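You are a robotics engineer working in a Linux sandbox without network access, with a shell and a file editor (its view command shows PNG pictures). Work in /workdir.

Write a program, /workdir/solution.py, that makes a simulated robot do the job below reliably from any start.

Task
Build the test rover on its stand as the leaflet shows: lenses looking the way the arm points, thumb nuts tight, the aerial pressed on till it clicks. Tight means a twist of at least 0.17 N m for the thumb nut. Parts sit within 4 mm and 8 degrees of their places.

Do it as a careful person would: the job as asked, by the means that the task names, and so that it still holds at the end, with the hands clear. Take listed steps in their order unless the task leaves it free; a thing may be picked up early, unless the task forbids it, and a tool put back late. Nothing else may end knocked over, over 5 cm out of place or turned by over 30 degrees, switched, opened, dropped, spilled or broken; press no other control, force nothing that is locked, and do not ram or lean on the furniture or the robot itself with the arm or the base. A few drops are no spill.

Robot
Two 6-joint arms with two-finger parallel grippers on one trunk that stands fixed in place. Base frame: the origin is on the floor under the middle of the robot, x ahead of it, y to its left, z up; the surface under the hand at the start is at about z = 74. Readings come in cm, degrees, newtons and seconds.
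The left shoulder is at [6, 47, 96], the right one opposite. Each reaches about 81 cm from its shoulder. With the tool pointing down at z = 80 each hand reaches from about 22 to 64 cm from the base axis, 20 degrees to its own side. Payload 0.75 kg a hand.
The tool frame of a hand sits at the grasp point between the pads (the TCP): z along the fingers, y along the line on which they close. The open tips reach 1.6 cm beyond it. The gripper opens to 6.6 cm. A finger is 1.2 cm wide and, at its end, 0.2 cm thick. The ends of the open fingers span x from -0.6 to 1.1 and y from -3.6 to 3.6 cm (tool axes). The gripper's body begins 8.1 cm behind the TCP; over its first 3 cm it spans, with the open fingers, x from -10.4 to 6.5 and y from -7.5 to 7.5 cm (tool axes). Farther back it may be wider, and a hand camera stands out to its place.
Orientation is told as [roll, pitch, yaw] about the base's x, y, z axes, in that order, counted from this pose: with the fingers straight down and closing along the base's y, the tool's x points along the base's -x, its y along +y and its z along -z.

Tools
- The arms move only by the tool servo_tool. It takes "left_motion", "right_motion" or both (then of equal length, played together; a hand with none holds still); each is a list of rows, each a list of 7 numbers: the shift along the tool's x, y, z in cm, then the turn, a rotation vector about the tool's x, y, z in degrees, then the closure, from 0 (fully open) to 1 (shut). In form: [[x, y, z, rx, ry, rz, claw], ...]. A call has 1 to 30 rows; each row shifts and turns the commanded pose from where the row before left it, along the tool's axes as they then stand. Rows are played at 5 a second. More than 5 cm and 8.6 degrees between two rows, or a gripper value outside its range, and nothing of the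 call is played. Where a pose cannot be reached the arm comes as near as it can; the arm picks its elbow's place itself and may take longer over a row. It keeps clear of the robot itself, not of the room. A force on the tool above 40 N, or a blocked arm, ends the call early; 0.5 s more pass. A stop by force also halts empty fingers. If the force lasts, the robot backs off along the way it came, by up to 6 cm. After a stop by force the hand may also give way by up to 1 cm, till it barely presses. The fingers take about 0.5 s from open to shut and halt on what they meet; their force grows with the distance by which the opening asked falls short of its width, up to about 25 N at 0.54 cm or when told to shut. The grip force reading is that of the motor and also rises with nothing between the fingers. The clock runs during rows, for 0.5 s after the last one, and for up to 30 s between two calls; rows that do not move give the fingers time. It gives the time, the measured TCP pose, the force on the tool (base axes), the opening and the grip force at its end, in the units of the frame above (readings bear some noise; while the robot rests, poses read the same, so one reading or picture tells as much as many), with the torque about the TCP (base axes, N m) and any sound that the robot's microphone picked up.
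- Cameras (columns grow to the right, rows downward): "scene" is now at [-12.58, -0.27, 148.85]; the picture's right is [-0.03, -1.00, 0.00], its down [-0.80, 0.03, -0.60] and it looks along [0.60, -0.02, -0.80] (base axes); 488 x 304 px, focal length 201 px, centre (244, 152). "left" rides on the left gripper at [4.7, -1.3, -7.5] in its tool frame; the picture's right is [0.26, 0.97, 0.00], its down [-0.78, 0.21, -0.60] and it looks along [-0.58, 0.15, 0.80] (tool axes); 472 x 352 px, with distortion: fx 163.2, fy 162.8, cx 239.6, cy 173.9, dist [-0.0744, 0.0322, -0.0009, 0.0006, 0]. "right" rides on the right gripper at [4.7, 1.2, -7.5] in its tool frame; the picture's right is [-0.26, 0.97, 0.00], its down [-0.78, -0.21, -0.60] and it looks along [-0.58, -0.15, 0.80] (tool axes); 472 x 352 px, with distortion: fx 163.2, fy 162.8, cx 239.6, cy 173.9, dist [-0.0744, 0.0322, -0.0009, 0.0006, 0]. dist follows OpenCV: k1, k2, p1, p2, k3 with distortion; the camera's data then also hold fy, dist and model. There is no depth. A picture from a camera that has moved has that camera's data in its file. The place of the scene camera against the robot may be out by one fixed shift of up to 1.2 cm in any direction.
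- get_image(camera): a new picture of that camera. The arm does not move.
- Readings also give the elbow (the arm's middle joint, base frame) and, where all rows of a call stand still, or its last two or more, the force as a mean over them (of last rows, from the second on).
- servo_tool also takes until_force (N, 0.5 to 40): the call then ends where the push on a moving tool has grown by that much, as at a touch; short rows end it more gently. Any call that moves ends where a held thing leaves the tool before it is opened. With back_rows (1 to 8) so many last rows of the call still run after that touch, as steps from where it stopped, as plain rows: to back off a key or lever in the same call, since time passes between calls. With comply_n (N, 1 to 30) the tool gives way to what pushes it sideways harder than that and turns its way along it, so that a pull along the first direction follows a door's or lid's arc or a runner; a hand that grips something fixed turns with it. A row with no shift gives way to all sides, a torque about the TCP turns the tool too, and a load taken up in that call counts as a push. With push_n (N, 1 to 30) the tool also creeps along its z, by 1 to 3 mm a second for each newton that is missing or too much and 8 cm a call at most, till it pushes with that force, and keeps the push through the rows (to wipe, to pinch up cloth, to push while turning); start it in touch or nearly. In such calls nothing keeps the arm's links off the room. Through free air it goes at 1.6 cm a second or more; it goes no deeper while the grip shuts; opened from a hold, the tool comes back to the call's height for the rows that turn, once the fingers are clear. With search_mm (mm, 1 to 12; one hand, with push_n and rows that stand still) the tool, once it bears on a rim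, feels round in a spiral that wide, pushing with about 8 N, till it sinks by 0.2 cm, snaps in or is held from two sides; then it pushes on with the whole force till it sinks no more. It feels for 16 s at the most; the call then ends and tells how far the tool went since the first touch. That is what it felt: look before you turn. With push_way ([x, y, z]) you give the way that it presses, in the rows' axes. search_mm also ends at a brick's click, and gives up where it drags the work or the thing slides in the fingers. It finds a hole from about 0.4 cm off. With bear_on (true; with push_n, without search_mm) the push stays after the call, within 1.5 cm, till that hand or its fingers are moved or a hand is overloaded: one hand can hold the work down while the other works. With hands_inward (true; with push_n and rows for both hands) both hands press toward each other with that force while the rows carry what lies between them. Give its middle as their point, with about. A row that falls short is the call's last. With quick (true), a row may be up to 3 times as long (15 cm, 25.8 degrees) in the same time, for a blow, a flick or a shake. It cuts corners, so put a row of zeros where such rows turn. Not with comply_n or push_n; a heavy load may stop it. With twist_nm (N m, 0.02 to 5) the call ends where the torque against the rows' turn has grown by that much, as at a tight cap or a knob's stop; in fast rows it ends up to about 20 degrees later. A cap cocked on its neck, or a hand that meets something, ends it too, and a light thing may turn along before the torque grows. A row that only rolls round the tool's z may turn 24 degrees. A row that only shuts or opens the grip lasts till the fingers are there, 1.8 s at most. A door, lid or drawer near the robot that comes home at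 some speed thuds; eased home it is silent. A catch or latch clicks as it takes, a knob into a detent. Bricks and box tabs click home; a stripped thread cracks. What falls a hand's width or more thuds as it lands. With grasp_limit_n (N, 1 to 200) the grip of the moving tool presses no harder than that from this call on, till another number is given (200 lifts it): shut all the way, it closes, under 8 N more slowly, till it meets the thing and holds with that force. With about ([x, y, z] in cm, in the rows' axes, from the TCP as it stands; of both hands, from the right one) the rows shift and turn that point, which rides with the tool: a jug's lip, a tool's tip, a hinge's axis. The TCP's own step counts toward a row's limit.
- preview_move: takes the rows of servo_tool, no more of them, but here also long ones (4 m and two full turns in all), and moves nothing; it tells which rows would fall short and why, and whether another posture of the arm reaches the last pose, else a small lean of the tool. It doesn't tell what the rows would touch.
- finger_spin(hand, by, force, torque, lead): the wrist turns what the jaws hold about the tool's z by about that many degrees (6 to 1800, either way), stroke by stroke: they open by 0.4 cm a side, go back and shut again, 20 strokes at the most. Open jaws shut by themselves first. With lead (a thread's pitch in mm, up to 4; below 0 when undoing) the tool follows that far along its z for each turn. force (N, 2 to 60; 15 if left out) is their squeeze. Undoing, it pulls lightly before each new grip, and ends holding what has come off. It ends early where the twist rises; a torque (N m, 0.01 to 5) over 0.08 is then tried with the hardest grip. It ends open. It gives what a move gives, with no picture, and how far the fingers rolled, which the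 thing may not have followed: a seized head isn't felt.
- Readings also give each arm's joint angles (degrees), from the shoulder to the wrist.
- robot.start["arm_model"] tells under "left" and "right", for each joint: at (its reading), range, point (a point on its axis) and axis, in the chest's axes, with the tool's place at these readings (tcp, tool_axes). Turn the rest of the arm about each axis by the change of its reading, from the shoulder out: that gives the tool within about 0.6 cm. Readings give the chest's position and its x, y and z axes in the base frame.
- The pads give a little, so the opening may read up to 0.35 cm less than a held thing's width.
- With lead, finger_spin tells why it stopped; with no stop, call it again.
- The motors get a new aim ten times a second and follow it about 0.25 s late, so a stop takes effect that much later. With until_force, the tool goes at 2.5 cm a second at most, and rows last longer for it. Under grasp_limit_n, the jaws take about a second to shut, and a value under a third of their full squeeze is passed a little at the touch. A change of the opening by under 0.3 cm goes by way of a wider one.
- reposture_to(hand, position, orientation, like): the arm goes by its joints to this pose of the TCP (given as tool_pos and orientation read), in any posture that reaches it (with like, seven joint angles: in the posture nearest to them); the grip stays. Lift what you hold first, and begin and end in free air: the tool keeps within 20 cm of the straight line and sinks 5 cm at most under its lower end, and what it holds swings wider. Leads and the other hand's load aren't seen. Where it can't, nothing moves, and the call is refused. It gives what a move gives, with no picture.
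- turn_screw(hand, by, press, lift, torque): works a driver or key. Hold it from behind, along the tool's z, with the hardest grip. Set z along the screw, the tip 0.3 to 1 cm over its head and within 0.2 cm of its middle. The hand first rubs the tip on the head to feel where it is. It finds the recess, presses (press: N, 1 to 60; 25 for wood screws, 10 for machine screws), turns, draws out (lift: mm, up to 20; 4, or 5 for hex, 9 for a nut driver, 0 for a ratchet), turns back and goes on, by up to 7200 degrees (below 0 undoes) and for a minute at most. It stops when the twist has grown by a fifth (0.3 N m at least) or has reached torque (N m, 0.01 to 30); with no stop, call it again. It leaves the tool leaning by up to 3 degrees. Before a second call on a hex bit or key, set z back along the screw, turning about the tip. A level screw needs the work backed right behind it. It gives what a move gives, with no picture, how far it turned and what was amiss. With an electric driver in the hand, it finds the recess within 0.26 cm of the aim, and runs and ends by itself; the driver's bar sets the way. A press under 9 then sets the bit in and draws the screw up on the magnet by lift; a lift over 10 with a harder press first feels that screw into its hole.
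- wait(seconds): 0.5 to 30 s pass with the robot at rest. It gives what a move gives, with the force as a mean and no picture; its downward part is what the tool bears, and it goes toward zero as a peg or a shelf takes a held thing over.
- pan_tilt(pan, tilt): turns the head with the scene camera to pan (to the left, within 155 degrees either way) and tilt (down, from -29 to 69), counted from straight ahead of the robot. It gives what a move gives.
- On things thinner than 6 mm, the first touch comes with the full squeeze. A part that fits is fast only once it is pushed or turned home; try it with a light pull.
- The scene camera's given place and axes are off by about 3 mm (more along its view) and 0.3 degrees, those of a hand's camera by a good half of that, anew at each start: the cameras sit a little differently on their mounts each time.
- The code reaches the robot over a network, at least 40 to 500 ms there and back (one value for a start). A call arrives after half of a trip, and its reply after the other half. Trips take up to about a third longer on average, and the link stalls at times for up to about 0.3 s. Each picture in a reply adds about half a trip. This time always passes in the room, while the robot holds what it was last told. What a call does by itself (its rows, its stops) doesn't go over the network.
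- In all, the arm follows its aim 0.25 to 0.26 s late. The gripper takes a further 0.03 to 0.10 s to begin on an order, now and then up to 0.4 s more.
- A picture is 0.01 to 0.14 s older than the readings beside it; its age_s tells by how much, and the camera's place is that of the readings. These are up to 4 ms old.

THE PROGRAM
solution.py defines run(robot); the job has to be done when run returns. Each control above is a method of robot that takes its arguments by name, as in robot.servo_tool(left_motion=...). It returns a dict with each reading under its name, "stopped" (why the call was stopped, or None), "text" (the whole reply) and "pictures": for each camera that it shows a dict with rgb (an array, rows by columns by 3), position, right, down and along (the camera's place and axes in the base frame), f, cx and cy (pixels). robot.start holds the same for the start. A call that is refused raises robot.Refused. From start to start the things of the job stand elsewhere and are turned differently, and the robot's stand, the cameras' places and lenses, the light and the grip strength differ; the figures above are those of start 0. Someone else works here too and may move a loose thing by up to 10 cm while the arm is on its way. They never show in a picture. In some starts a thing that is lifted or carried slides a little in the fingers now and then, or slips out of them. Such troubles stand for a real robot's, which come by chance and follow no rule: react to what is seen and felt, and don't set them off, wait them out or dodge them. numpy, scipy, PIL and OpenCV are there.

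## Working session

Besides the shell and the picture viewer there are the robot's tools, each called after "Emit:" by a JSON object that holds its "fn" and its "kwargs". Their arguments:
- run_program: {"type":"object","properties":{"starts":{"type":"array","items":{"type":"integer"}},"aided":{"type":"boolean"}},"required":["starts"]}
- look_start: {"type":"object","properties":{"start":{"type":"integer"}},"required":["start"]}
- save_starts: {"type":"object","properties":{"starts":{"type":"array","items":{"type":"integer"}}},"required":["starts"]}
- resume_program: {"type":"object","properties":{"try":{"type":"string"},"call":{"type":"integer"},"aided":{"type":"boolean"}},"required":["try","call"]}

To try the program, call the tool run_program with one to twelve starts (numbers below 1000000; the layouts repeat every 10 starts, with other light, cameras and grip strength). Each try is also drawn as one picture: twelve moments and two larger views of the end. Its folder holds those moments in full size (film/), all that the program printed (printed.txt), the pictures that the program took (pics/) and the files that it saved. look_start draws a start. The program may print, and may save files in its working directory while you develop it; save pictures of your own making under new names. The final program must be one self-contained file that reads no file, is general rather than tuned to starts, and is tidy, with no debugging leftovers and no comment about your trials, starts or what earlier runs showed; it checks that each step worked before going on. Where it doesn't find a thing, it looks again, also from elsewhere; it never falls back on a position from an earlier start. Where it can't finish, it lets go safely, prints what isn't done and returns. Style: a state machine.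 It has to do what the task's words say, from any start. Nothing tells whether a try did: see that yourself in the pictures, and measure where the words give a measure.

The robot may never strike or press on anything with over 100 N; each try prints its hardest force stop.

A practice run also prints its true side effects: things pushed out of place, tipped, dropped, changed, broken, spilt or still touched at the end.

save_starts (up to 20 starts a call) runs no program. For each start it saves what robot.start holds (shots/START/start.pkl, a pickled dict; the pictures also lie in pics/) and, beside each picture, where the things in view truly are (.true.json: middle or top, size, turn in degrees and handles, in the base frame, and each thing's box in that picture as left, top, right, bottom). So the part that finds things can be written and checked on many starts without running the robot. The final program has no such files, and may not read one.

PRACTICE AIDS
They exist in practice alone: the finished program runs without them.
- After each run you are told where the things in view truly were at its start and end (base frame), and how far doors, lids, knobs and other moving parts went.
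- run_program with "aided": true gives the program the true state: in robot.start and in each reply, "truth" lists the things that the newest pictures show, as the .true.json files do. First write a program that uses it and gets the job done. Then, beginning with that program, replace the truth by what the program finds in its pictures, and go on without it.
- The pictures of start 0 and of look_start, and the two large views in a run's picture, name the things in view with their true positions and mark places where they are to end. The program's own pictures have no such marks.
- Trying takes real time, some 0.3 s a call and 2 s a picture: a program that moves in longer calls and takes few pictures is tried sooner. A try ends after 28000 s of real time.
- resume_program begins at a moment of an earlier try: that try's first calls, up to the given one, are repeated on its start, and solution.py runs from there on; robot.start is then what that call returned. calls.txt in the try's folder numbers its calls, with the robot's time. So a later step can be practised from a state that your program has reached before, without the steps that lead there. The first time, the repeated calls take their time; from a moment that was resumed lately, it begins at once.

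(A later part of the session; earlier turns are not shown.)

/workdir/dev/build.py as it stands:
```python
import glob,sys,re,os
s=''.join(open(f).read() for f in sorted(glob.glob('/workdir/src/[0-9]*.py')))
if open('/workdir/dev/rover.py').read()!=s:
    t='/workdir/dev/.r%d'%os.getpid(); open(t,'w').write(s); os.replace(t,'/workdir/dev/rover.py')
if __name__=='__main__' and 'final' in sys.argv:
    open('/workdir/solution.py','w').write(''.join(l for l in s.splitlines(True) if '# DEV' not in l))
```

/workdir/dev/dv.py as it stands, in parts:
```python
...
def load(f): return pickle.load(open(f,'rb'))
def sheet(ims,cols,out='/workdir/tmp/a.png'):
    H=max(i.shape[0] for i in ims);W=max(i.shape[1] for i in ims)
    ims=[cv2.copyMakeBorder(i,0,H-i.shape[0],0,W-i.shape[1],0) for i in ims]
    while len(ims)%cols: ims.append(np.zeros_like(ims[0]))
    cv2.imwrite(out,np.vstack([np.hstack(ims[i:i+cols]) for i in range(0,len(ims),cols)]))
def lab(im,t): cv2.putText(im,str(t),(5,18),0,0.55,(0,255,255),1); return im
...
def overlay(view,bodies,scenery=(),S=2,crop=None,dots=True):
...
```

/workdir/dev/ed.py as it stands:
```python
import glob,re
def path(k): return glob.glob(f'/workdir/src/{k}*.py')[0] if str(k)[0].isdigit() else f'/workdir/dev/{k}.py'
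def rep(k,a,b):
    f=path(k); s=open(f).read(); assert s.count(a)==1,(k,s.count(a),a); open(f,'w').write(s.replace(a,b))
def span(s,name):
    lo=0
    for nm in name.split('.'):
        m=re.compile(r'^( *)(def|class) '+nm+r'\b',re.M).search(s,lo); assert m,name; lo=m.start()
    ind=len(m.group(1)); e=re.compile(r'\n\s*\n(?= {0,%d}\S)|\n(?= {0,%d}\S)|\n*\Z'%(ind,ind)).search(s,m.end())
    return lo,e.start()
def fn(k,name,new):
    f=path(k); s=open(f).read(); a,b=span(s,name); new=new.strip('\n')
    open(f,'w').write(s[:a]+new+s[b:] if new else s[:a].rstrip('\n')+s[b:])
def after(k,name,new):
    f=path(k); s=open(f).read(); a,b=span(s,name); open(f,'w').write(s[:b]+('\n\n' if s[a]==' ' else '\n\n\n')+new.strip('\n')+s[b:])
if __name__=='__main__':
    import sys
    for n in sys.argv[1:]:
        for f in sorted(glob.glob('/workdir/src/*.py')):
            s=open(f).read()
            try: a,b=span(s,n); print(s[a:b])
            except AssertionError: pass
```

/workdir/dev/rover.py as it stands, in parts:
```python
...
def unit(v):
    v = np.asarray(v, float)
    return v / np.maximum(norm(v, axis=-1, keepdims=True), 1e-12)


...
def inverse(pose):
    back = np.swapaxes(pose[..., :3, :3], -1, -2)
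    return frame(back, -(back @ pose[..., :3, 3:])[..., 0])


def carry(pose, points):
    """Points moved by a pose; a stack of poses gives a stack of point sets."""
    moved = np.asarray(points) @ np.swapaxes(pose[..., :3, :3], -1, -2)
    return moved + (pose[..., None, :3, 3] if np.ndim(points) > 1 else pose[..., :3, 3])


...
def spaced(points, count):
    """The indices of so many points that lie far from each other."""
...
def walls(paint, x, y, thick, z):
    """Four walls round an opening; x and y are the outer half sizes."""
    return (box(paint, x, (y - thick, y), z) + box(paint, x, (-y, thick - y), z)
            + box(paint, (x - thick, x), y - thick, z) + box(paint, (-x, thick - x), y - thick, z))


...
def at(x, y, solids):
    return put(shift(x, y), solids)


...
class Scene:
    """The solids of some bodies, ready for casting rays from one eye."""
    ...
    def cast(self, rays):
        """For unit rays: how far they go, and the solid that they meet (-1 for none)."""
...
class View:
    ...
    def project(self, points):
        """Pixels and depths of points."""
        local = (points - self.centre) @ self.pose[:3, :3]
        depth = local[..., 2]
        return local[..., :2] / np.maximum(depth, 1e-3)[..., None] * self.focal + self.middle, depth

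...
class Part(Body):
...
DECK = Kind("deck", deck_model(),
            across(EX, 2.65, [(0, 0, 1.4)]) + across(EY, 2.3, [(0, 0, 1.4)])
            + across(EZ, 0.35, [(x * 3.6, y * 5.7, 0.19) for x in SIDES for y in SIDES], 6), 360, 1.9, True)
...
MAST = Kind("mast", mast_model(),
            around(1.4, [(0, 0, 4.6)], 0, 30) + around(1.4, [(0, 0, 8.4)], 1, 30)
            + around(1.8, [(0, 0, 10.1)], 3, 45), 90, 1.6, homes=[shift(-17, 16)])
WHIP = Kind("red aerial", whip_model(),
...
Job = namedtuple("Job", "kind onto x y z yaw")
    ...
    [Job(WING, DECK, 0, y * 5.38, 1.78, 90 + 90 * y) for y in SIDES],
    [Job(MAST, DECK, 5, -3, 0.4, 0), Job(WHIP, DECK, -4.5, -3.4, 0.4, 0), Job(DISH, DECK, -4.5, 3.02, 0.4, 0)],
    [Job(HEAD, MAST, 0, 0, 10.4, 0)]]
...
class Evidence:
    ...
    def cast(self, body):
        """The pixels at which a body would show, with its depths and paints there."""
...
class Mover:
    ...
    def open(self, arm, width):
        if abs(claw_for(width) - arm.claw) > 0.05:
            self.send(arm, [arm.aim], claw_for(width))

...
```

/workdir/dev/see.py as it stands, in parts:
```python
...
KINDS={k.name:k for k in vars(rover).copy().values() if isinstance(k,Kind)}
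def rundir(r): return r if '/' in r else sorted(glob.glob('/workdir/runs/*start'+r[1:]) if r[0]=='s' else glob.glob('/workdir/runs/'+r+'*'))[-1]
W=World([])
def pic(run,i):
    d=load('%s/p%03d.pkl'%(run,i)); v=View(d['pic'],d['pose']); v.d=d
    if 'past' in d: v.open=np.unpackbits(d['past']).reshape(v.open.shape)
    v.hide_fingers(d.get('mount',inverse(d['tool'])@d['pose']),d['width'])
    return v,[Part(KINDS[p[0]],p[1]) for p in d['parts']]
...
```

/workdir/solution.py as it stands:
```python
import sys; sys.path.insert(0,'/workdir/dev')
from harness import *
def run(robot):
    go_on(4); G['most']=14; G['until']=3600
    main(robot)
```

```bash
cd /workdir/dev; cat sm; ./sm 038s120 | cut -c1-220
```

```text
#!/bin/bash
# sm run : short summary of a run
cd /workdir/dev; ./lg $1 ${2:-0} ${3:-99999} 150 | grep -E "TROUBLE|TEXT|SEATED|END|SEARCH|in_hand True|${4:-XXX}" | grep -v "stops so far"
d=$(ls -d /workdir/runs/${1%%s*}*start${1##*s} | tail -1); grep -v "^\[" $d/printed.txt | grep -v "^ *$" | tail -${5:-7} | cut -c1-160
45 TROUBLE no way to bring it there in ['plan']
88 TROUBLE the part is not where it was in ['inspect']
161 SEATED? chassis [-0. .1 -.1 -.02 .03 -.02]
207 SEATED? wheel leg [.3 -2.1 .5 -.06 .08 .22]
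227 TROUBLE stopped in row 5 (left hand): the force on the tool passed its limit at 40 N (the readings are from after the stop); the commanded pose is
229 in_hand True [-4.8 -5. 7.6 .15 -.08 -.27] [.52 .48 .46 .76 .43]
236 TROUBLE something is in the way in ['set_down', 'lower', 'approach']
338 in_hand True [-.2 9.1 -1.8 .48 -.01 -.77] [.66 .8 .72 .5 .36]
340 TROUBLE it has turned in the fingers in ['set_down', 'lower', 'watch']
437 SEATED? wheel leg [-.3 2.1 -.1 -.01 0. .19]
566 SEATED? wheel leg [-1.4 1.5 .2 -.01 .01 .15]
582 TROUBLE stopped in row 7 (left hand): the force on the tool passed its limit at 40 N (the readings are from after the stop); the commanded pose is
583 TROUBLE stopped in row 6 (left hand): the force on the tool passed its limit at 40 N (the readings are from after the stop); the commanded pose is
585 in_hand True [1.3 -9.9 7. .59 -.06 -.15] [.81 .24 .09 .69 .22]
586 TROUBLE it has turned in the fingers in ['recover', 'watch']
590 TROUBLE stopped in row 3 (left hand): the held thing left the tool; the commanded pose is now the measured one in ['set_down', 'lower', 'travel', 
638 SEATED? wheel leg [-.1 -1.9 -.4 .03 -.07 -.04]
681 SEATED? computer [-1.8 -1.6 .6 -0. .02 .15]
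727 SEATED? battery [.9 .4 .1 .03 .11 .04]
808 SEATED? coring arm [1.8 -1.1 -.1 -.06 .09 .24]
856 SEATED? deck [-.1 .4 -.3 .06 -.01 .04]
864 TROUBLE the part is not where it was in ['pick', 'take']
907 SEATED? thumb nut [.3 .2 0. .04 -.01 .53]
1000 SEARCH None (-8.6, 0)
1045 TROUBLE the part is not where it was in ['inspect']
1045 SEARCH None (-8.6, 0)
1114 SEATED? solar wing [.4 4. .1 .05 -.02 .13]
1163 SEATED? solar wing [-.3 -3. .1 -.09 -.01 .05]
1207 SEATED? dish [-1.5 -.1 0. 0. -.17 .02]
1243 TEXT ['heard: snap']
1256 SEATED? red aerial [.8 .2 0. -.01 .05 .19]
1295 SEATED? mast [.1 -.3 .2 .02 .27 .01]
1308 TEXT ["right hand out of reach, approached as far as the arm can: row 1 (row 1: the arm would meet the robot's body; short by .7 cm and 1.0 degre
1308 TROUBLE the arm fell short in ['pick', 'take', 'approach', 'step', 'aim_at', 'send', 'call']
1352 SEATED? camera head [.1 -1.1 -.5 -.03 0. .02]
1357 END cpu 273
```

```bash
cd /workdir/dev; for s in 123 127 129; do echo == $s; ./sm 038s$s 0 99999 "NUT at" | cut -c1-130 | grep -v "SEATED. \(wheel\|chassis\|batt\|compu\)"; done
```

```text
== 123
198 TROUBLE something is in the way in ['fit', 'lower', 'approach']
341 TROUBLE something is in the way in ['fit', 'lower', 'approach']
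727 SEATED? coring arm [1.8 -.5 0. -.02 .03 .15]
773 SEATED? deck [-.3 -.1 .1 -.05 .08 .05]
794 in_hand True [-.6 17.1 .2 -.56 .03 -.42] [.84 .61 .69 .69 .69]
795 TROUBLE it has turned in the fingers in ['fit', 'lower', 'watch']
926 TROUBLE it does not go in in ['fit', 'lower']
929 TROUBLE no way to bring it there in ['plan']
931 TROUBLE no way to bring it there in ['plan']
933 TROUBLE no way to bring it there in ['plan']
935 TROUBLE no way to bring it there in ['plan']
937 TROUBLE no way to bring it there in ['plan']
939 TROUBLE no way to bring it there in ['plan']
941 TROUBLE no way to bring it there in ['plan']
943 TROUBLE no way to bring it there in ['plan']
945 TROUBLE no way to bring it there in ['plan']
947 TROUBLE no way to bring it there in ['plan']
949 TROUBLE no way to bring it there in ['plan']
949 END cpu 279
  File "/workdir/dev/rover.py", line 2155, in run
    DEV_TROUBLE(__import__("sys").exc_info()[1])  # DEV
    ~~~~~~~~~~~^^^^^^^^^^^^^^^^^^^^^^^^^^^^^^^^^
  File "/workdir/dev/harness.py", line 124, in tr
    if G['tr']>G.get('most',99): raise SystemError
                                 ^^^^^^^^^^^^^^^^^
SystemError
== 127
300 in_hand True [-1.4 13.3 1.3 -.77 -.07 -.19] [.26 .62 .37 .6 .27]
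301 TROUBLE it has turned in the fingers in ['pick', 'watch']
651 in_hand True [-2.4 10.2 -.2 -.3 -.07 .05] [.43 .65 .49 .75 .44]
655 TROUBLE out of reach in ['fit', 'lower', 'sink', 'step']
873 SEATED? coring arm [3. -1.4 -.4 .01 .04 .18]
920 SEATED? deck [-.6 .1 .1 -.02 .02 .04]
923 TROUBLE the part is not where it was in ['inspect']
971 SEATED? thumb nut [4.9 2.8 0. -.03 .04 .56]
1091 NUT at [-.06 .07 .02] 3102 0 True
1091 SEARCH None (-8.6, 0)
1126 TROUBLE the part is not where it was in ['inspect']
1253 SEATED? solar wing [.3 3.9 .1 .05 -.01 .13]
1303 SEATED? solar wing [-.3 -2.8 -.1 -.08 .04 .07]
1358 SEATED? dish [-1.6 -.6 -0. .02 -.17 .01]
1414 TEXT ['heard: snap']
1419 SEATED? red aerial [-.2 -.6 0. .08 -.05 -.12]
1469 TROUBLE it does not sit in ['check', 'verify']
1523 SEATED? mast [-.1 -.4 -.9 .03 .26 -.07]
1674 TROUBLE it does not go in in ['fit', 'lower']
1808 TROUBLE it does not go in in ['fit', 'lower']
1948 TROUBLE it does not go in in ['fit', 'lower']
2086 TROUBLE it does not go in in ['fit', 'lower']
2110 END cpu 266
== 129
702 SEATED? coring arm [2.6 -1.8 .5 -.02 -0. .2]
748 SEATED? deck [-.8 .1 .1 -.09 .11 .09]
822 SEATED? thumb nut [1.4 1.9 -0. -.02 .06 .45]
905 NUT at [-.04 .01 -.15] 2352 3 True
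989 SEATED? thumb nut [-1.6 -1.8 0. .04 -.08 .41]
1157 NUT at [-.05 .01 -.04] 2358 3 True
1229 SEATED? solar wing [.9 3.6 .1 .08 -.03 .04]
1322 SEATED? solar wing [.7 -5.5 .1 -.04 -.01 .19]
1470 TROUBLE it does not go in in ['fit', 'lower']
1603 TROUBLE it does not go in in ['fit', 'lower']
1748 TROUBLE it does not go in in ['set_down', 'lower']
1917 TROUBLE it does not go in in ['fit', 'lower']
1975 TEXT ['heard: snap']
1987 SEATED? red aerial [2.1 .2 -0. .02 .14 .12]
2040 SEATED? mast [-2.1 .2 -3.4 .01 -.04 -.18]
2040 SEARCH None (0, 0)
2087 TROUBLE the part is not where it was in ['inspect']
2087 SEARCH None (0, 0)
2124 END cpu 412
```

```bash
cd /workdir/dev; ./l2 038s129 1322 1440 | cut -c1-200
```

```text
1322 look 315 right .80 c.1 .10 .70/527 m[0. -5.5 .4 -.05 -.11 -.03] 
1322 SEATED? solar wing [.7 -5.5 .1 -.04 -.01 .19]
1322 INSPECT dish (-4.5, 3.02)
1325 look 316 left .81 c.2 .16
1327 look 317 left .77 c.1 .11
1327 admit dish [-23.9 13. 1.1] .94 up 1.00
1327 route 4.1 (0.1s) [('right', 5.0, 'SEAT', 'tilt 45')]
1327 PICK dish (-4.5, 3.02)
1331 look 318 right .71 c.1 .06 .99/50 m[.7 2.6 .1 -.1 0. .07] 
1333 approach r err [-.2 .3 .1 -.11 -.08 -.12]
1334 look 319 right .72 c.2 .03 .99/52 m[-.4 .2 .3 0. .01 .02] 
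1337 approach r err [-.2 -0. .2 -.12 -.04 -.1]
1340 look 320 right .71 c.4 .14 .98/34 m[-1.1 -.8 .9 .15 -.04 .18] 
1340 route 1.1 (0.0s) [('right', 4.51, 'SEAT', 'tilt 46')]
1340 FIT dish (-4.5, 3.02)
1342 look 321 right .86 c.3 .14 .99/50 m[.4 -.4 -.1 -.03 -.07 .02] 
1344 approach r err [.1 .2 -.1 .05 .02 -.02]
1347 look 322 right .86 c.1 .07 .98/49 m[0. .3 -.2 -.01 -.01 -.05] 
1348 look 323 left .74 c.3 .08 .78/36 m[-1.3 -1.7 1. .08 -.04 .04] 
1355 sink r to 0,0 : (255) -9,4,213 1,0,200 8,3,159 7,-1,133 16,5,131 23,12,134 31,16,133 lag 1.15/0.90 [.8 -.9 -.2]
1356 look 324 right .88 c.0 .04 .97/48 m[.9 .7 -.5 -.05 .01 -.02] 
1357 look 325 left .73 c.1 .03 .81/44 m[-1.6 -.2 .3 .05 -0. .03] 
1365 sink r to 0,0 : (209) 0,9,171 -3,4,169 6,10,133 12,13,133 15,11,133 17,11,132 lag 1.01/0.90 [.7 -.6 -.3]
1366 look 326 right .88 c.1 .04 .97/48 m[.9 .6 -.5 -.05 .01 -.01] 
1367 look 327 left .75 c.1 .01 .81/43 m[-1.1 -.6 .3 .04 0. .02] 
1375 sink r to 0,0 : (210) -9,13,198 -9,1,152 22,-5,133 22,-2,133 30,8,135 36,12,135 lag .91/0.90 [.6 -1. -.3]
1376 look 328 right .88 c.0 .03 .98/48 m[.4 .9 -.5 -.06 -.01 -.03] 
1377 look 329 left .73 c.1 .03 .80/44 m[-1.7 0. .1 .02 -.03 .04] 
1385 sink r to 0,0 : (209) -7,15,165 -4,2,135 4,2,135 26,16,133 25,16,134 26,17,134 lag 1.11/0.90 [.8 -.3 -.2]
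1386 look 330 right .89 c.1 .06 .98/48 m[.9 .6 -.5 -.06 -.01 -.05] 
1387 look 331 left .74 c.1 .02 .80/41 m[-1.5 -.3 .1 .03 -.03 .03] 
1395 sink r to 0,0 : (207) -1,9,173 -15,1,139 -15,2,132 -1,7,134 15,11,131 24,19,131 lag 1.03/0.90 [.8 -.5 -.2]
1396 look 332 right .90 c.0 .03 .97/48 m[1.1 .8 -.6 -.03 .02 -.01] 
1397 look 333 left .74 c.0 .04 .77/47 m[-1.5 -.5 .2 .03 -.01 .02] 
1405 sink r to 0,0 : (208) -1,9,176 2,4,167 -3,3,141 0,3,132 6,7,132 12,17,132 lag .97/0.90 [.6 -.6 -0.]
1406 look 334 right .89 c.1 .06 .97/48 m[1.3 .6 -.5 -.05 0. -.03] 
1407 look 335 left .75 c.1 .02 .81/43 m[-1.6 -.1 0. .02 -.03 .03] 
1416 sink r to 0,0 : (206) -7,16,187 2,4,155 5,-3,135 12,-1,131 30,10,131 32,9,130 42,13,133 lag 1.16/0.90 [1.4 -.7 -.7]
1417 look 336 right .88 c.1 .04 .96/49 m[1. .3 -.5 -.04 0. -0.] 
1418 look 337 left .73 c.0 .04 .80/43 m[-1.3 .3 -.1 .02 0. .01] 
1426 sink r to 0,0 : (207) -13,3,158 6,-4,154 10,-5,136 14,5,136 20,12,136 30,16,134 lag 1.15/0.90 [.6 -.9 -.2]
1427 look 338 right .88 c.0 .05 .96/49 m[1.3 .8 -.4 -.03 -.01 -.02] 
1428 look 339 left .75 c.0 .01 .84/46 m[-1.8 -.8 .2 .04 -.02 .02] 
1436 sink r to 0,0 : (208) -20,20,183 -5,-4,139 21,-8,137 29,5,134 35,11,134 35,12,133 lag 1.05/0.90 [.7 -1. -.2]
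1437 look 340 right .88 c.1 .05 .97/49 m[1.3 .2 -.6 -.05 .01 -.02] 
1438 look 341 left .74 c.1 .02 .82/44 m[-1.7 .2 -.3 .01 -.01 .02] 
```

```bash
cd /workdir/dev; ./py ed.py deck_model mast_model dish_model head_model whip_model nut_model; ./py see.py 038_start129 323 335 322 038_start120:$(./l2 038s120 1256 1295 | grep "look.*left" | tail -1 | awk '{print $3}') c=8 N=600 n=2 at=0,0,10;  ./l2 038s120 1256 1295 | cut -c1-150
```

```text
def deck_model():
    top = 0.38
    solids = (box(METAL, 10, 6.3, (0, top)) + box(GOLD, 1.34, 1.14, (top, 2.52))
              + at(-4.5, 3.02, rod(WHITE, 0.78, (top, 1.72)) + rod(BLACK, 0.44, (top, 1.74)))
              + at(-4.5, -3.4, rod(RED, 0.38, (top, 1.16)))
              + at(5, -3, walls(WHITE, 0.9, 0.9, 0.27, (top, 2.04))))
    for side in SIDES:
        solids += at(0, side * 5, walls(BLUE, 1.52, 0.62, 0.3, (top, 1.76)))
        solids += at(side * 8.6, 0, rod(BLACK, 0.35, (0.1, top + 0.01)))
    return solids
def mast_model():
    return (peg(WHITE, 0.59, 0.5, (2.2, 0.4, 0)) + rod(WHITE, 0.9, (1.97, 2.58)) + rod(WHITE, 0.7, (2.2, 10))
            + rod(GOLD, 0.89, (9.82, 10.41)) + peg(METAL, 0.43, 0.34, (10, 11.2, 11.6)))
def dish_model():
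    return (rod(METAL, 0.38, (0, 2)) + rod(GOLD, 0.67, (1.5, 3.9))
            + rod(GOLD, 0.82, (3.66, 4.62), 2.47) + rod(METAL, 0.29, (4.5, 4.7)))
def head_model():
    solids = box(WHITE, 1.39, 2.68, (1.33, 3.3)) + walls(WHITE, 0.86, 0.86, 0.35, (0, 1.5))
    for side in SIDES:
        solids += put(shift(0, side * 1.7, 2.37) @ turn(EY, 90), rod(BLACK, 0.73, (1, 2.19)))
    return solids
def whip_model():
    return rod(RED, 0.76, (0, 2.05)) + rod(RED, 0.76, (2.05, 2.65), 0.25) + rod(RED, 0.2, (1, 7.95))
def nut_model():
    return (rod(BLACK, 1.22, (0.6, 1.78)) + rod(SLATE, 1.21, (1.7, 1.79)) + rod(BLACK, 0.8, (0, 0.6))
            + rod(BLACK, 0.3, (1, 1.8)))
1256 look 354 right .91 c.1 .06 .98/13 m[.6 -.4 -.1 -.16 -.04 .01] 
1256 SEATED? red aerial [.8 .2 0. -.01 .05 .19]
1256 route .6 (0.1s) [('right', 1.4, 'SEAT', 'tilt 30')]
1256 PICK mast (5, -3)
1259 look 355 right .85 c.1 .08 .76/73 m[0. .1 -.2 -.01 -.05 .01] 
1261 approach r err [.1 -0. .2 -0. .03 0.]
1262 look 356 right .70 c.2 .10 .76/70 m[-.1 -.1 -.2 -.04 .02 .04] 
1265 approach r err [-.1 .1 -.1 -.03 -.01 -.09]
1268 look 357 right .82 c.2 .02 .72/43 m[1.6 -2. -.4 -.01 -.02 -.01] 
1268 route .3 (0.1s) [('right', 1.27, 'SEAT', 'tilt 28')]
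1268 FIT mast (5, -3)
1270 look 358 right .91 c.1 .11 .62/41 m[-.2 -.1 -.1 -.08 -.09 -.02] 
1270 in_hand False [0. 0. 0. 0. 0. 0.] [.25 .24 .58 .62 .59]
1272 approach r err [.1 -.1 -.3 .04 .04 -.16]
1274 look 359 right .92 c.0 .04 .58/38 m[-.2 -0. -.2 .04 0. -0.] 
1275 look 360 left .84 c.3 .11 .80/8 m[0. -0. -.1 .02 .03 0.] 
1275 in_hand False [0. 0. 0. 0. 0. 0.] [.39 .19 .54 .55 .54]
1281 sink r to 0,0 : (270) -7,-1,231 15,31,206 19,25,180 17,28,160 14,30,125 15,33,95 lag .18/0.90 [.5 -.4 .3]
1282 look 361 right .92 c.1 .04 .59/38 m[.4 .6 -.9 .02 -.02 .07] 
1283 look 362 left .83 c.0 .00 .88/2 m[-0. 0. 0. .01 .01 -0.] 
1283 in_hand False [0. 0. 0. 0. 0. 0.] [.3 .36 .47 .56 .51]
1288 sink r to 0,0 : (97) 10,36,59 8,36,18 10,36,1 14,38,1 23,42,-1 lag 1.29/1.05 [1.1 -.6 -.6]
1289 look 363 right .93 c.1 .01 .67/38 m[-.7 1. .1 .05 .03 -.01] 
1290 look 364 left .82 c.1 .05 .87/1 m[.1 -0. -.1 .01 .03 -0.] 
1290 in_hand False [0. 0. 0. 0. 0. 0.] [.37 .44 .52 .49 .63]
1290 CHECK mast (5, -3)
1295 look 365 right .92 c.1 .03 .78/44 m[-.4 -.6 .8 -.07 -.01 .02] 
1295 SEATED? mast [.1 -.3 .2 .02 .27 .01]
1295 INSPECT camera head (0, 0)
```

View /workdir/tmp/a.png

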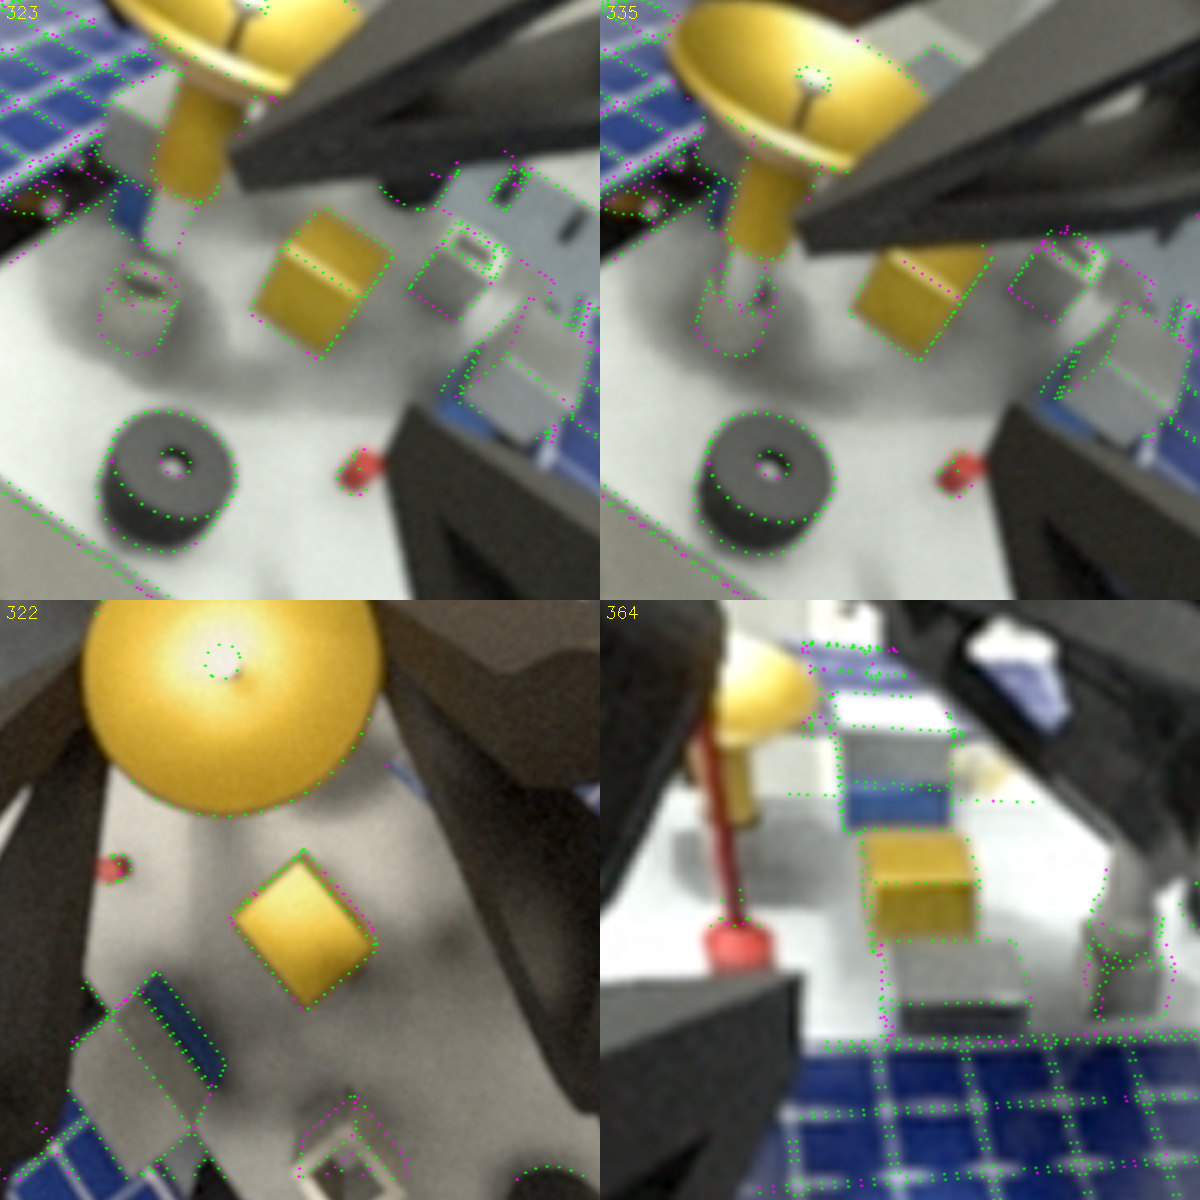

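```bash
cd /workdir/dev; cat refit.py; ./py ed.py peg walls
```

```text
# refit.py names(comma) run:from-to ... : static scenes (one per range)
from see import *
from ba2 import fit
MODEL={'chassis':'chassis','wheel leg':'leg','battery':'battery','computer':'computer','deck':'deck','solar wing':'wing','mast':'mast','camera head':'head','dish':'dish','coring arm':'arm','thumb nut':'nut','red aerial':'whip'}
def refit(names,runs,write=False,most=60):
    shots=[]; priors={}
    for r in runs:
        run=rundir(r); known=[]
        for f in sorted(glob.glob(run+'/p???.pkl')):
            v,parts=pic(run,int(f[-7:-4])); bodies=[]
            if v.pose is v.d['prior']: continue
            for p,d in zip(parts,v.d['parts']):
                p.model=MODEL[p.name]; p.fitted=d[3]
                o=None if d[2] else next((k for k in known if k.kind is p.kind and norm(k.centre-p.centre)<(.06 if d[3] else .25) and (p.kind.round or angle_between(k.pose,p.pose)<2)),None)
                if not o and not d[2]: known.append(p)
                bodies.append(o or p)
            c=Contour(v,W.fixed+bodies,(),1,4); cnt=np.bincount(c.owner,minlength=len(c.bodies))[4:]
            if not any(b.model in names and n>15 and norm(b.centre-v.centre)<27 for b,n in zip(bodies,cnt)): continue
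            shots.append((v,W.fixed+[b for b,n in zip(bodies,cnt) if n>0 or norm(b.centre-v.centre)<15]))
    shots=shots[::1+len(shots)//most]
    for v,bs in shots:
        priors[v]=(v.pose,spread(1,.3))
        for b in bs[4:]:
            flat=b.pose[2,2]>.995 and b.kind.stands and abs(b.pose[2,3])<.35
            if b not in priors: priors[b]=(shift(*b.pose[:2,3])@upright(b.pose[:3,2])@frame(b.pose[:3,:3]),spread((.1,.1,3),(.3,.3,.005))) if flat else (b.pose,spread(3,.2))
    print(len(shots),'pictures'); fit(names,shots,priors,[1.5,1.5,1,1,1,.8,.8,.7,.7],write,.05)
    return shots
if __name__=='__main__': refit(sys.argv[1].split(','),[a for a in sys.argv[2:] if a!='w'],'w' in sys.argv)
def peg(paint, half, tip, z):
    """A square peg whose heights are those of its root, of the start of its taper and of its tip."""
    root, knee, end = z
    slant = shift(half, 0, knee) @ turn(EY, np.degrees(np.arctan2(tip - half, end - knee)))
    face = put(slant, box(paint, (0, (tip - half) * np.sign(end - knee)), tip, (0, np.hypot(tip - half, end - knee))))
    return sum((put(turn(EZ, angle), face) for angle in range(0, 360, 90)),
               box(paint, half, half, (root, knee)) + box(paint, tip, tip, (root, end)))
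def walls(paint, x, y, thick, z):
    """Four walls round an opening; x and y are the outer half sizes."""
    return (box(paint, x, (y - thick, y), z) + box(paint, x, (-y, thick - y), z)
            + box(paint, (x - thick, x), y - thick, z) + box(paint, (-x, thick - x), y - thick, z))
```

```bash
cd /workdir/dev; cat > zoom.py <<'EOF'
# zoom.py name x,y,z half count runs... [no=kind fitted]
from see import *
o=dict(a.split('=') for a in sys.argv if '=' in a); a=[a for a in sys.argv[1:] if '=' not in a]
name,lp,half,count=a[0],np.array(eval(a[1]),float),float(a[2]),int(a[3]); c=[]
for r in a[4:]:
    run=rundir(r)
    for f in sorted(glob.glob(run+'/p???.pkl')):
        d=load(f); parts=[Part(KINDS[p[0]],p[1]) for p in d['parts']]
        if 'no' in o and any(p[0]==o['no'] and (p[3] or p[2]) for p in d['parts']): continue
        for p in parts:
            if p.name!=name: continue
            P=carry(p.pose,lp); e=d['pose'][:3,3]; l=carry(inverse(d['pose']),P)
            if norm(l)>float(o.get('far',19)) or l[2]<0.6*norm(l): continue
            v,_=pic(run,int(f[-7:-4])); u=v.project(P)[0].round().astype(int)
            if not (8<u[0]<464 and 8<u[1]<344 and v.open[u[1]-8:u[1]+8,u[0]-8:u[0]+8].all()): continue
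            if Scene([q for q in parts if q is not p],e).cast(unit(P-e)[None])[0][0]<norm(l): continue
            c.append((run,int(f[-7:-4]),P,unit(carry(inverse(p.pose),e)-lp),norm(l)))
c.sort(key=lambda x:x[4]); ims=[]; print(len(c))
for i in spaced(np.array([x[3] for x in c]),min(count,len(c))):
    run,n,P,_,_=c[i]; v,parts=pic(run,n); N=int(o.get('N',300))
    ims.append(lab(overlay(v,W.fixed+parts,S=8,crop=(P,half,N),dots=o.get('d')!='0'),run[-3:]+':%d'%n))
sheet(ims,int(o.get('n',4)))
EOF
./py zoom.py deck 4.85,-3,1.6 2 12 038_start120 038_start127 038_start129 no=mast
```

```text
68
```

View /workdir/tmp/a.png

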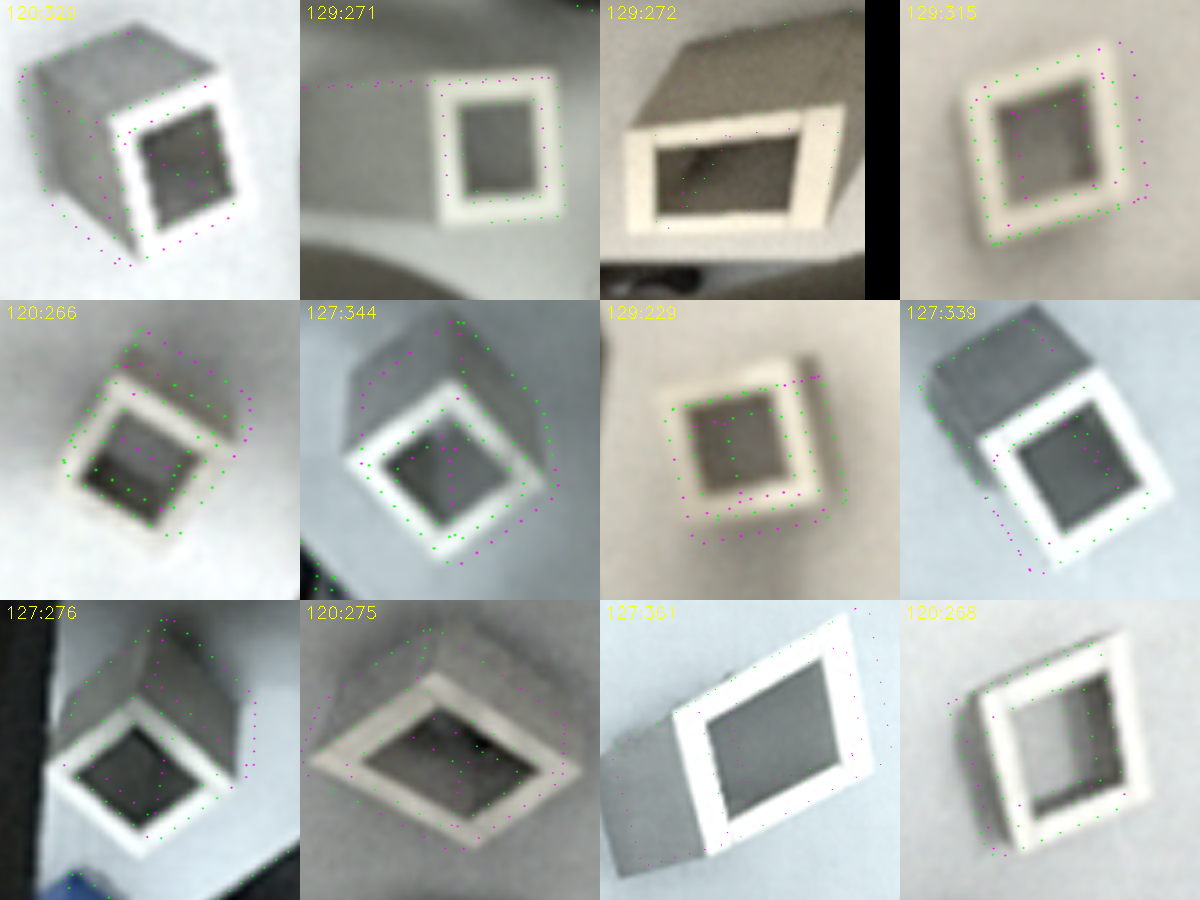

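```bash
cd /workdir/dev; cat > /tmp/e.py <<'EOF'
from ed import *
rep('30','at(5, -3, walls(WHITE, 0.9, 0.9, 0.27, (top, 2.04))))','at(4.7, -3.01, walls(WHITE, 0.91, 0.91, 0.27, (top, 2.35))))')
rep('55','Job(MAST, DECK, 5, -3, 0.4, 0)','Job(MAST, DECK, 4.7, -3, 0.4, 0)')
EOF
./py /tmp/e.py; ./py build.py; time ./py refit.py deck,mast,dish,head,whip 038_start120 038_start127 038_start129 2>&1 | tail -32; sed -n 1,12p ba2.py
```

```text
56 pictures
backing 0.907
    top = 0.29
    solids = (box(METAL, 10, 6.30, (0, top)) + box(GOLD, 1.33, 1.13, (top, 2.35))
              + at(-4.50, 3.01, rod(WHITE, 0.78, (top, 1.60)) + rod(BLACK, 0.47, (top, 1.66)))
              + at(-4.49, -3.40, rod(RED, 0.35, (top, 0.99)))
              + at(4.68, -3.01, walls(WHITE, 0.93, 0.92, 0.31, (top, 2.05))))
        solids += at(0, side * 5, walls(BLUE, 1.50, 0.60, 0.28, (top, 1.65)))
        solids += at(side * 8.59, 0, rod(BLACK, 0.35, (0.10, top + 0.04)))
    return (peg(WHITE, 0.59, 0.50, (2.20, 0.40, 0)) + rod(WHITE, 0.90, (1.95, 2.51)) + rod(WHITE, 0.71, (2.20, 10))
            + rod(GOLD, 0.89, (9.74, 10.29)) + peg(METAL, 0.41, 0.37, (10, 10.63, 11.45)))
    return rod(RED, 0.75, (0, 1.94)) + rod(RED, 0.78, (2.00, 2.60), 0.25) + rod(RED, 0.19, (1, 7.81))
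    return (rod(METAL, 0.39, (0, 2)) + rod(GOLD, 0.67, (1.49, 3.90))
            + rod(GOLD, 0.75, (3.79, 4.61), 2.46) + rod(METAL, 0.30, (4.50, 4.70)))
    solids = box(WHITE, 1.39, 2.68, (1.33, 3.29)) + walls(WHITE, 0.93, 0.87, 0.35, (0, 1.50))
        solids += put(shift(0, side * 1.69, 2.37) @ turn(EY, 90), rod(BLACK, 0.73, (1, 2.18)))
unsure [('deck', 1.66), ('deck', 8.59), ('mast', 2.2), ('mast', 1.95), ('mast', 2.51), ('mast', 2.2), ('mast', 9.74), ('mast', 10.29), ('mast', 10.63), ('mast', 11.45), ('dish', 3.9), ('dish', 0.75), ('dish', 3.79), ('dish', 4.5), ('head', 1.5)]
# fits the float literals of chosen models to pictures; see fit()
from dv import *
import ast
F='/workdir/src/30_models.py'
class Lite(Shape):
    def __init__(s,solids): s.round=np.array([x.round for x in solids]); s.pose=np.array([x.pose for x in solids]); s.half=np.array([x.half for x in solids])
def fit(names,shots,priors,blurs,write=True,small=.02):
    """shots: [(view,[bodies])]; bodies with .model in names get the fitted shape; priors {thing:(pose,cov)}"""
    src=open(F).read(); tree=ast.parse(src); P=[]
    class Tr(ast.NodeTransformer):
        fn=None
        def visit_FunctionDef(s,n):
real	2m34.329s
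user	2m15.385s
sys	0m6.681s
```

```bash
cd /workdir/dev; cat > /tmp/e.py <<'EOF'
from ed import *
rep('30','at(4.7, -3.01, walls(WHITE, 0.91, 0.91, 0.27, (top, 2.35))))','at(4.68, -3, walls(WHITE, 0.92, 0.92, 0.3, (top, 2.15))))')
rep('55','Job(MAST, DECK, 4.7, -3, 0.4, 0)','Job(MAST, DECK, 4.68, -3, 0.4, 0)')
rep('55','3, 45), 90, 1.6, homes','3, 45), 90, 1.75, homes')
EOF
./py /tmp/e.py; ./py build.py; ./l2 038s127 1440 1600 | cut -c1-170;  ./py zoom.py mast 0,0,10.6 1.8 8 038_start120 038_start127 038_start129 "no=camera head" far=24
```

```text
1446 sink r to 0,0 : (308) -10,27,275 -4,-3,233 -3,-8,184 3,15,160 9,4,156 8,12,127 7,11,93 lag .19/0.90 [.5 .1 -.3]
1447 look 374 right .94 c.1 .03 .77/37 m[.3 .1 .4 .01 .01 .03] 
1448 look 375 left .91 c.1 .03 .98/5 m[0. .1 0. -.03 -.01 -0.] 
1453 sink r to 0,0 : (98) 3,15,49 0,17,14 9,23,-6 13,27,-8 21,32,-11 lag 1.20/1.05 [1.6 -.3 .1]
1454 look 376 right .95 c.1 .04 .78/30 m[-1.8 1.1 .8 .03 .02 .05] 
1455 look 377 left .92 c.1 .05 .96/1 m[-0. .2 -.1 0. 0. .01] 
1455 CHECK mast (5, -3)
1460 look 378 right .90 c.1 .07 .67/28 m[1. -1.1 -.5 -.09 -.02 .08] 
1463 look 379 right .84 c.2 .11 .92/32 m[-1.2 -.8 -.7 .06 .04 -.11] 
1465 look 380 right .85 c.3 .07 .84/39 m[.2 .5 -.3 -.07 -.01 -.01] 
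1467 look 381 right .87 c.1 .06
1469 look 382 right .80 c.2 .11
1469 admit mast [-3.2 -5. 15.] .81 up 1.00
1469 TROUBLE it does not sit in ['check', 'verify']
1469 INSPECT mast (5, -3)
1471 look 383 right .79 c.0 .02
1473 look 384 right .85 c.3 .13
1473 admit mast [-3.2 -5. 15.] .86 up 1.00
1473 route .6 (0.1s) [('right', 1.4, 'SEAT', 'tilt 30')]
1473 PICK mast (5, -3)
1476 look 385 right .92 c.1 .15 .72/39 m[.3 .3 3.3 -.01 -.14 .2] 
1478 approach r err [.1 -.1 .3 -.07 -.02 -.3]
1479 look 386 right .93 c.1 .05 .63/40 m[.1 .3 -.6 -.03 0. .06] 
1482 approach r err [-.1 .3 .1 -.05 -.1 -.05]
1485 look 387 right .92 c.1 .03 .47/35 m[-.7 -1.6 -.8 -.09 -.09 -.12] 
1485 in_hand False [0. 0. 0. 0. 0. 0.] [.48 .29 .29 .27 .42]
1485 route .4 (0.1s) [('right', 1.25, 'SEAT', 'tilt 31')]
1485 FIT mast (5, -3)
1488 look 388 right .94 c.1 .12 .50/37 m[.1 .6 .5 -.11 -.11 -.02] 
1488 in_hand False [0. 0. 0. 0. 0. 0.] [.31 .34 .44 .48 .52]
1490 approach r err [-.2 -.2 -.1 -.02 -.06 .04]
1492 look 389 right .94 c.1 .03 .48/32 m[-.4 .6 0. -.06 -.01 .06] 
1493 look 390 left .91 c.2 .10 .86/21 m[.8 -.5 -.2 .09 .1 .01] 
1493 in_hand False [0. 0. 0. 0. 0. 0.] [.5 .37 .5 .53 .61]
1501 sink r to 0,0 : (317) -8,7,286 -11,-15,232 9,7,203 8,-5,179 19,11,176 30,14,175 42,12,173 59,19,172 lag 1.10/0.90 [.3 -1.5 .4]
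1502 look 391 right .93 c.1 .06 .25/32 m[.2 -.1 -1.6 -.01 .02 -.01] 
1503 look 392 left .93 c.0 .02 .94/14 m[-.6 .3 .2 -.04 -.04 -0.] 
1503 in_hand False [0. 0. 0. 0. 0. 0.] [.53 .58 .51 .54 .49]
1512 sink r to 0,0 : (283) -1,17,246 -4,-2,197 4,-14,177 13,1,174 21,6,173 38,10,172 45,21,161 lag 1.00/0.90 [.4 -1.4 .4]
1513 look 393 right .92 c.0 .03 .42/26 m[-1.5 -2.1 .7 -.09 .05 -.06] 
1514 look 394 left .92 c.0 .02 .87/11 m[-.3 .2 -.1 -.03 -.02 .01] 
1514 in_hand False [0. 0. 0. 0. 0. 0.] [.53 .4 .41 .4 .54]
1515 sink r to 0,0 : (76) 17,8,40 lag 1.06/1.05 [-1.6 -2.3 1.]
1516 wiggle () F[-1 0 2] seat[-1.6 -1.7 .7 -.13 .04 -.14]
1517 look 395 right .94 c.0 .05 .41/24 m[.8 3.1 -1.3 .07 .02 .05] 
1518 look 396 left .91 c.0 .01 .58/6 m[.2 -.1 -.1 .04 .03 .01] 
1518 in_hand False [0. 0. 0. 0. 0. 0.] [.14 .22 .3 .26 .37]
1518 CHECK mast (5, -3)
1523 look 397 right .92 c.0 .05 .79/29 m[.7 -1.3 -.4 .14 -.24 -.03] 
1523 SEATED? mast [-.1 -.4 -.9 .03 .26 -.07]
1523 INSPECT camera head (0, 0)
1526 look 398 right .87 c.1 .02
1528 look 399 right .87 c.2 .09
1528 admit camera head [-20.2 8.7 1.6] .97 up 1.00
1528 route 1.8 (0.1s) [('right', 5.4, 'SEAT', 'tilt 22')]
1528 PICK camera head (0, 0)
1530 look 400 right .78 c.1 .15 .99/72 m[-.4 .2 0. .01 -.05 -.03] 
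1532 approach r err [-.2 .1 .3 -.11 .01 -.18]
1533 look 401 right .74 c.2 .08 1.00/78 m[-.2 .1 -.1 .01 -.01 -.04] 
1536 approach r err [.1 -0. .1 .01 -.04 .03]
1539 look 402 right .74 c.1 .03 .97/65 m[.5 .6 .4 -.13 -.08 .02] 
1539 route .3 (0.0s) [('right', 5.3, 'SEAT', 'tilt 23')]
1539 FIT camera head (0, 0)
1541 look 403 right .90 c.1 .08 .97/58 m[-.1 .6 -.3 .04 -.06 .05] 
1543 approach r err [-.2 .1 .2 .04 -.04 -.41]
1545 look 404 right .90 c.1 .03 .98/58 m[.1 .3 0. .01 -.02 -.02] 
1546 look 405 left .96 c.2 .04 .90/3 m[-1.1 -.9 .3 -.03 -.04 .02] 
1553 sink r to 0,0 : (240) -2,16,224 3,1,174 -3,5,124 12,17,116 8,30,116 14,46,114 18,55,116 lag 1.04/0.90 [1.6 -.7 -.3]
1554 look 406 right .91 c.0 .04 .99/53 m[.8 .8 -.4 .04 0. .01] 
1555 look 407 left .94 c.1 .03 .85/7 m[-.8 -.6 .3 -.01 -.02 .03] 
1564 sink r to 0,0 : (230) -4,17,200 0,3,168 3,1,126 5,1,122 7,12,122 15,28,120 20,34,120 lag 1.07/0.90 [1.1 -.8 -0.]
1565 look 408 right .91 c.1 .02 1.00/54 m[.3 -.1 -0. .01 .01 -.02] 
1566 look 409 left .95 c.1 .02 .86/7 m[-.5 -.2 .2 -.02 -.02 .04] 
1574 sink r to 0,0 : (225) -3,9,195 7,-6,138 6,11,127 17,18,126 21,23,126 29,28,126 lag 1.00/0.90 [1.2 -.8 -.5]
1575 look 410 right .92 c.1 .05 .99/53 m[.6 .1 -.3 .02 -.02 -.04] 
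1576 look 411 left .95 c.1 .03 .89/6 m[-.5 -.2 .2 -.01 -.01 .04] 
1585 sink r to 0,0 : (239) 1,-3,196 -2,4,144 0,4,127 2,9,128 13,30,126 16,33,126 24,37,124 lag 1.15/0.90 [1.2 -1. -.2]
1586 look 412 right .92 c.0 .04 .98/54 m[.4 .2 -.2 .02 -0. -.04] 
1587 look 413 left .96 c.0 .02 .86/6 m[-.5 -.1 .2 -.02 -.02 .05] 
1596 sink r to 0,0 : (242) -4,18,208 5,-2,154 -6,6,132 3,9,130 6,21,128 15,31,126 22,37,126 lag 1.09/0.90 [1.4 -1. -.5]
1597 look 414 right .91 c.1 .04 .99/55 m[.6 .2 -.3 .03 .02 -.05] 
1598 look 415 left .96 c.0 .02 .83/7 m[-.6 -.3 .2 -.02 -.02 .04] 
63
```

View /workdir/tmp/a.png

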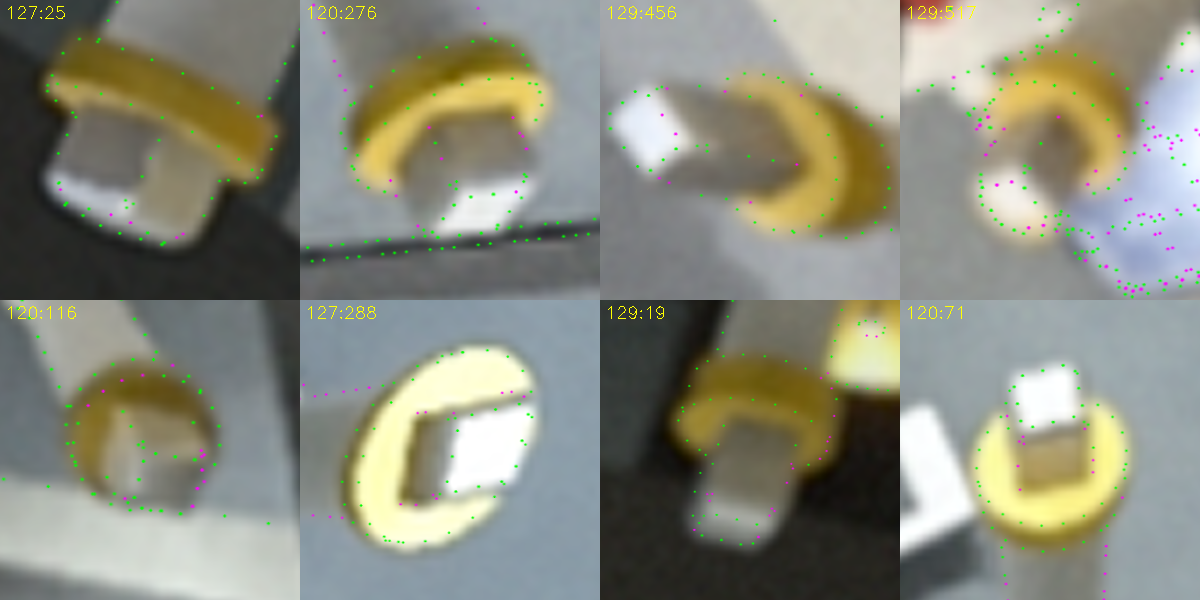

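```bash
cd /workdir/dev; ./py see.py 038_start127 404 405 407 397 c=8 N=500 n=2 at=-3.2,-5,21
```

```text
(no output)
```

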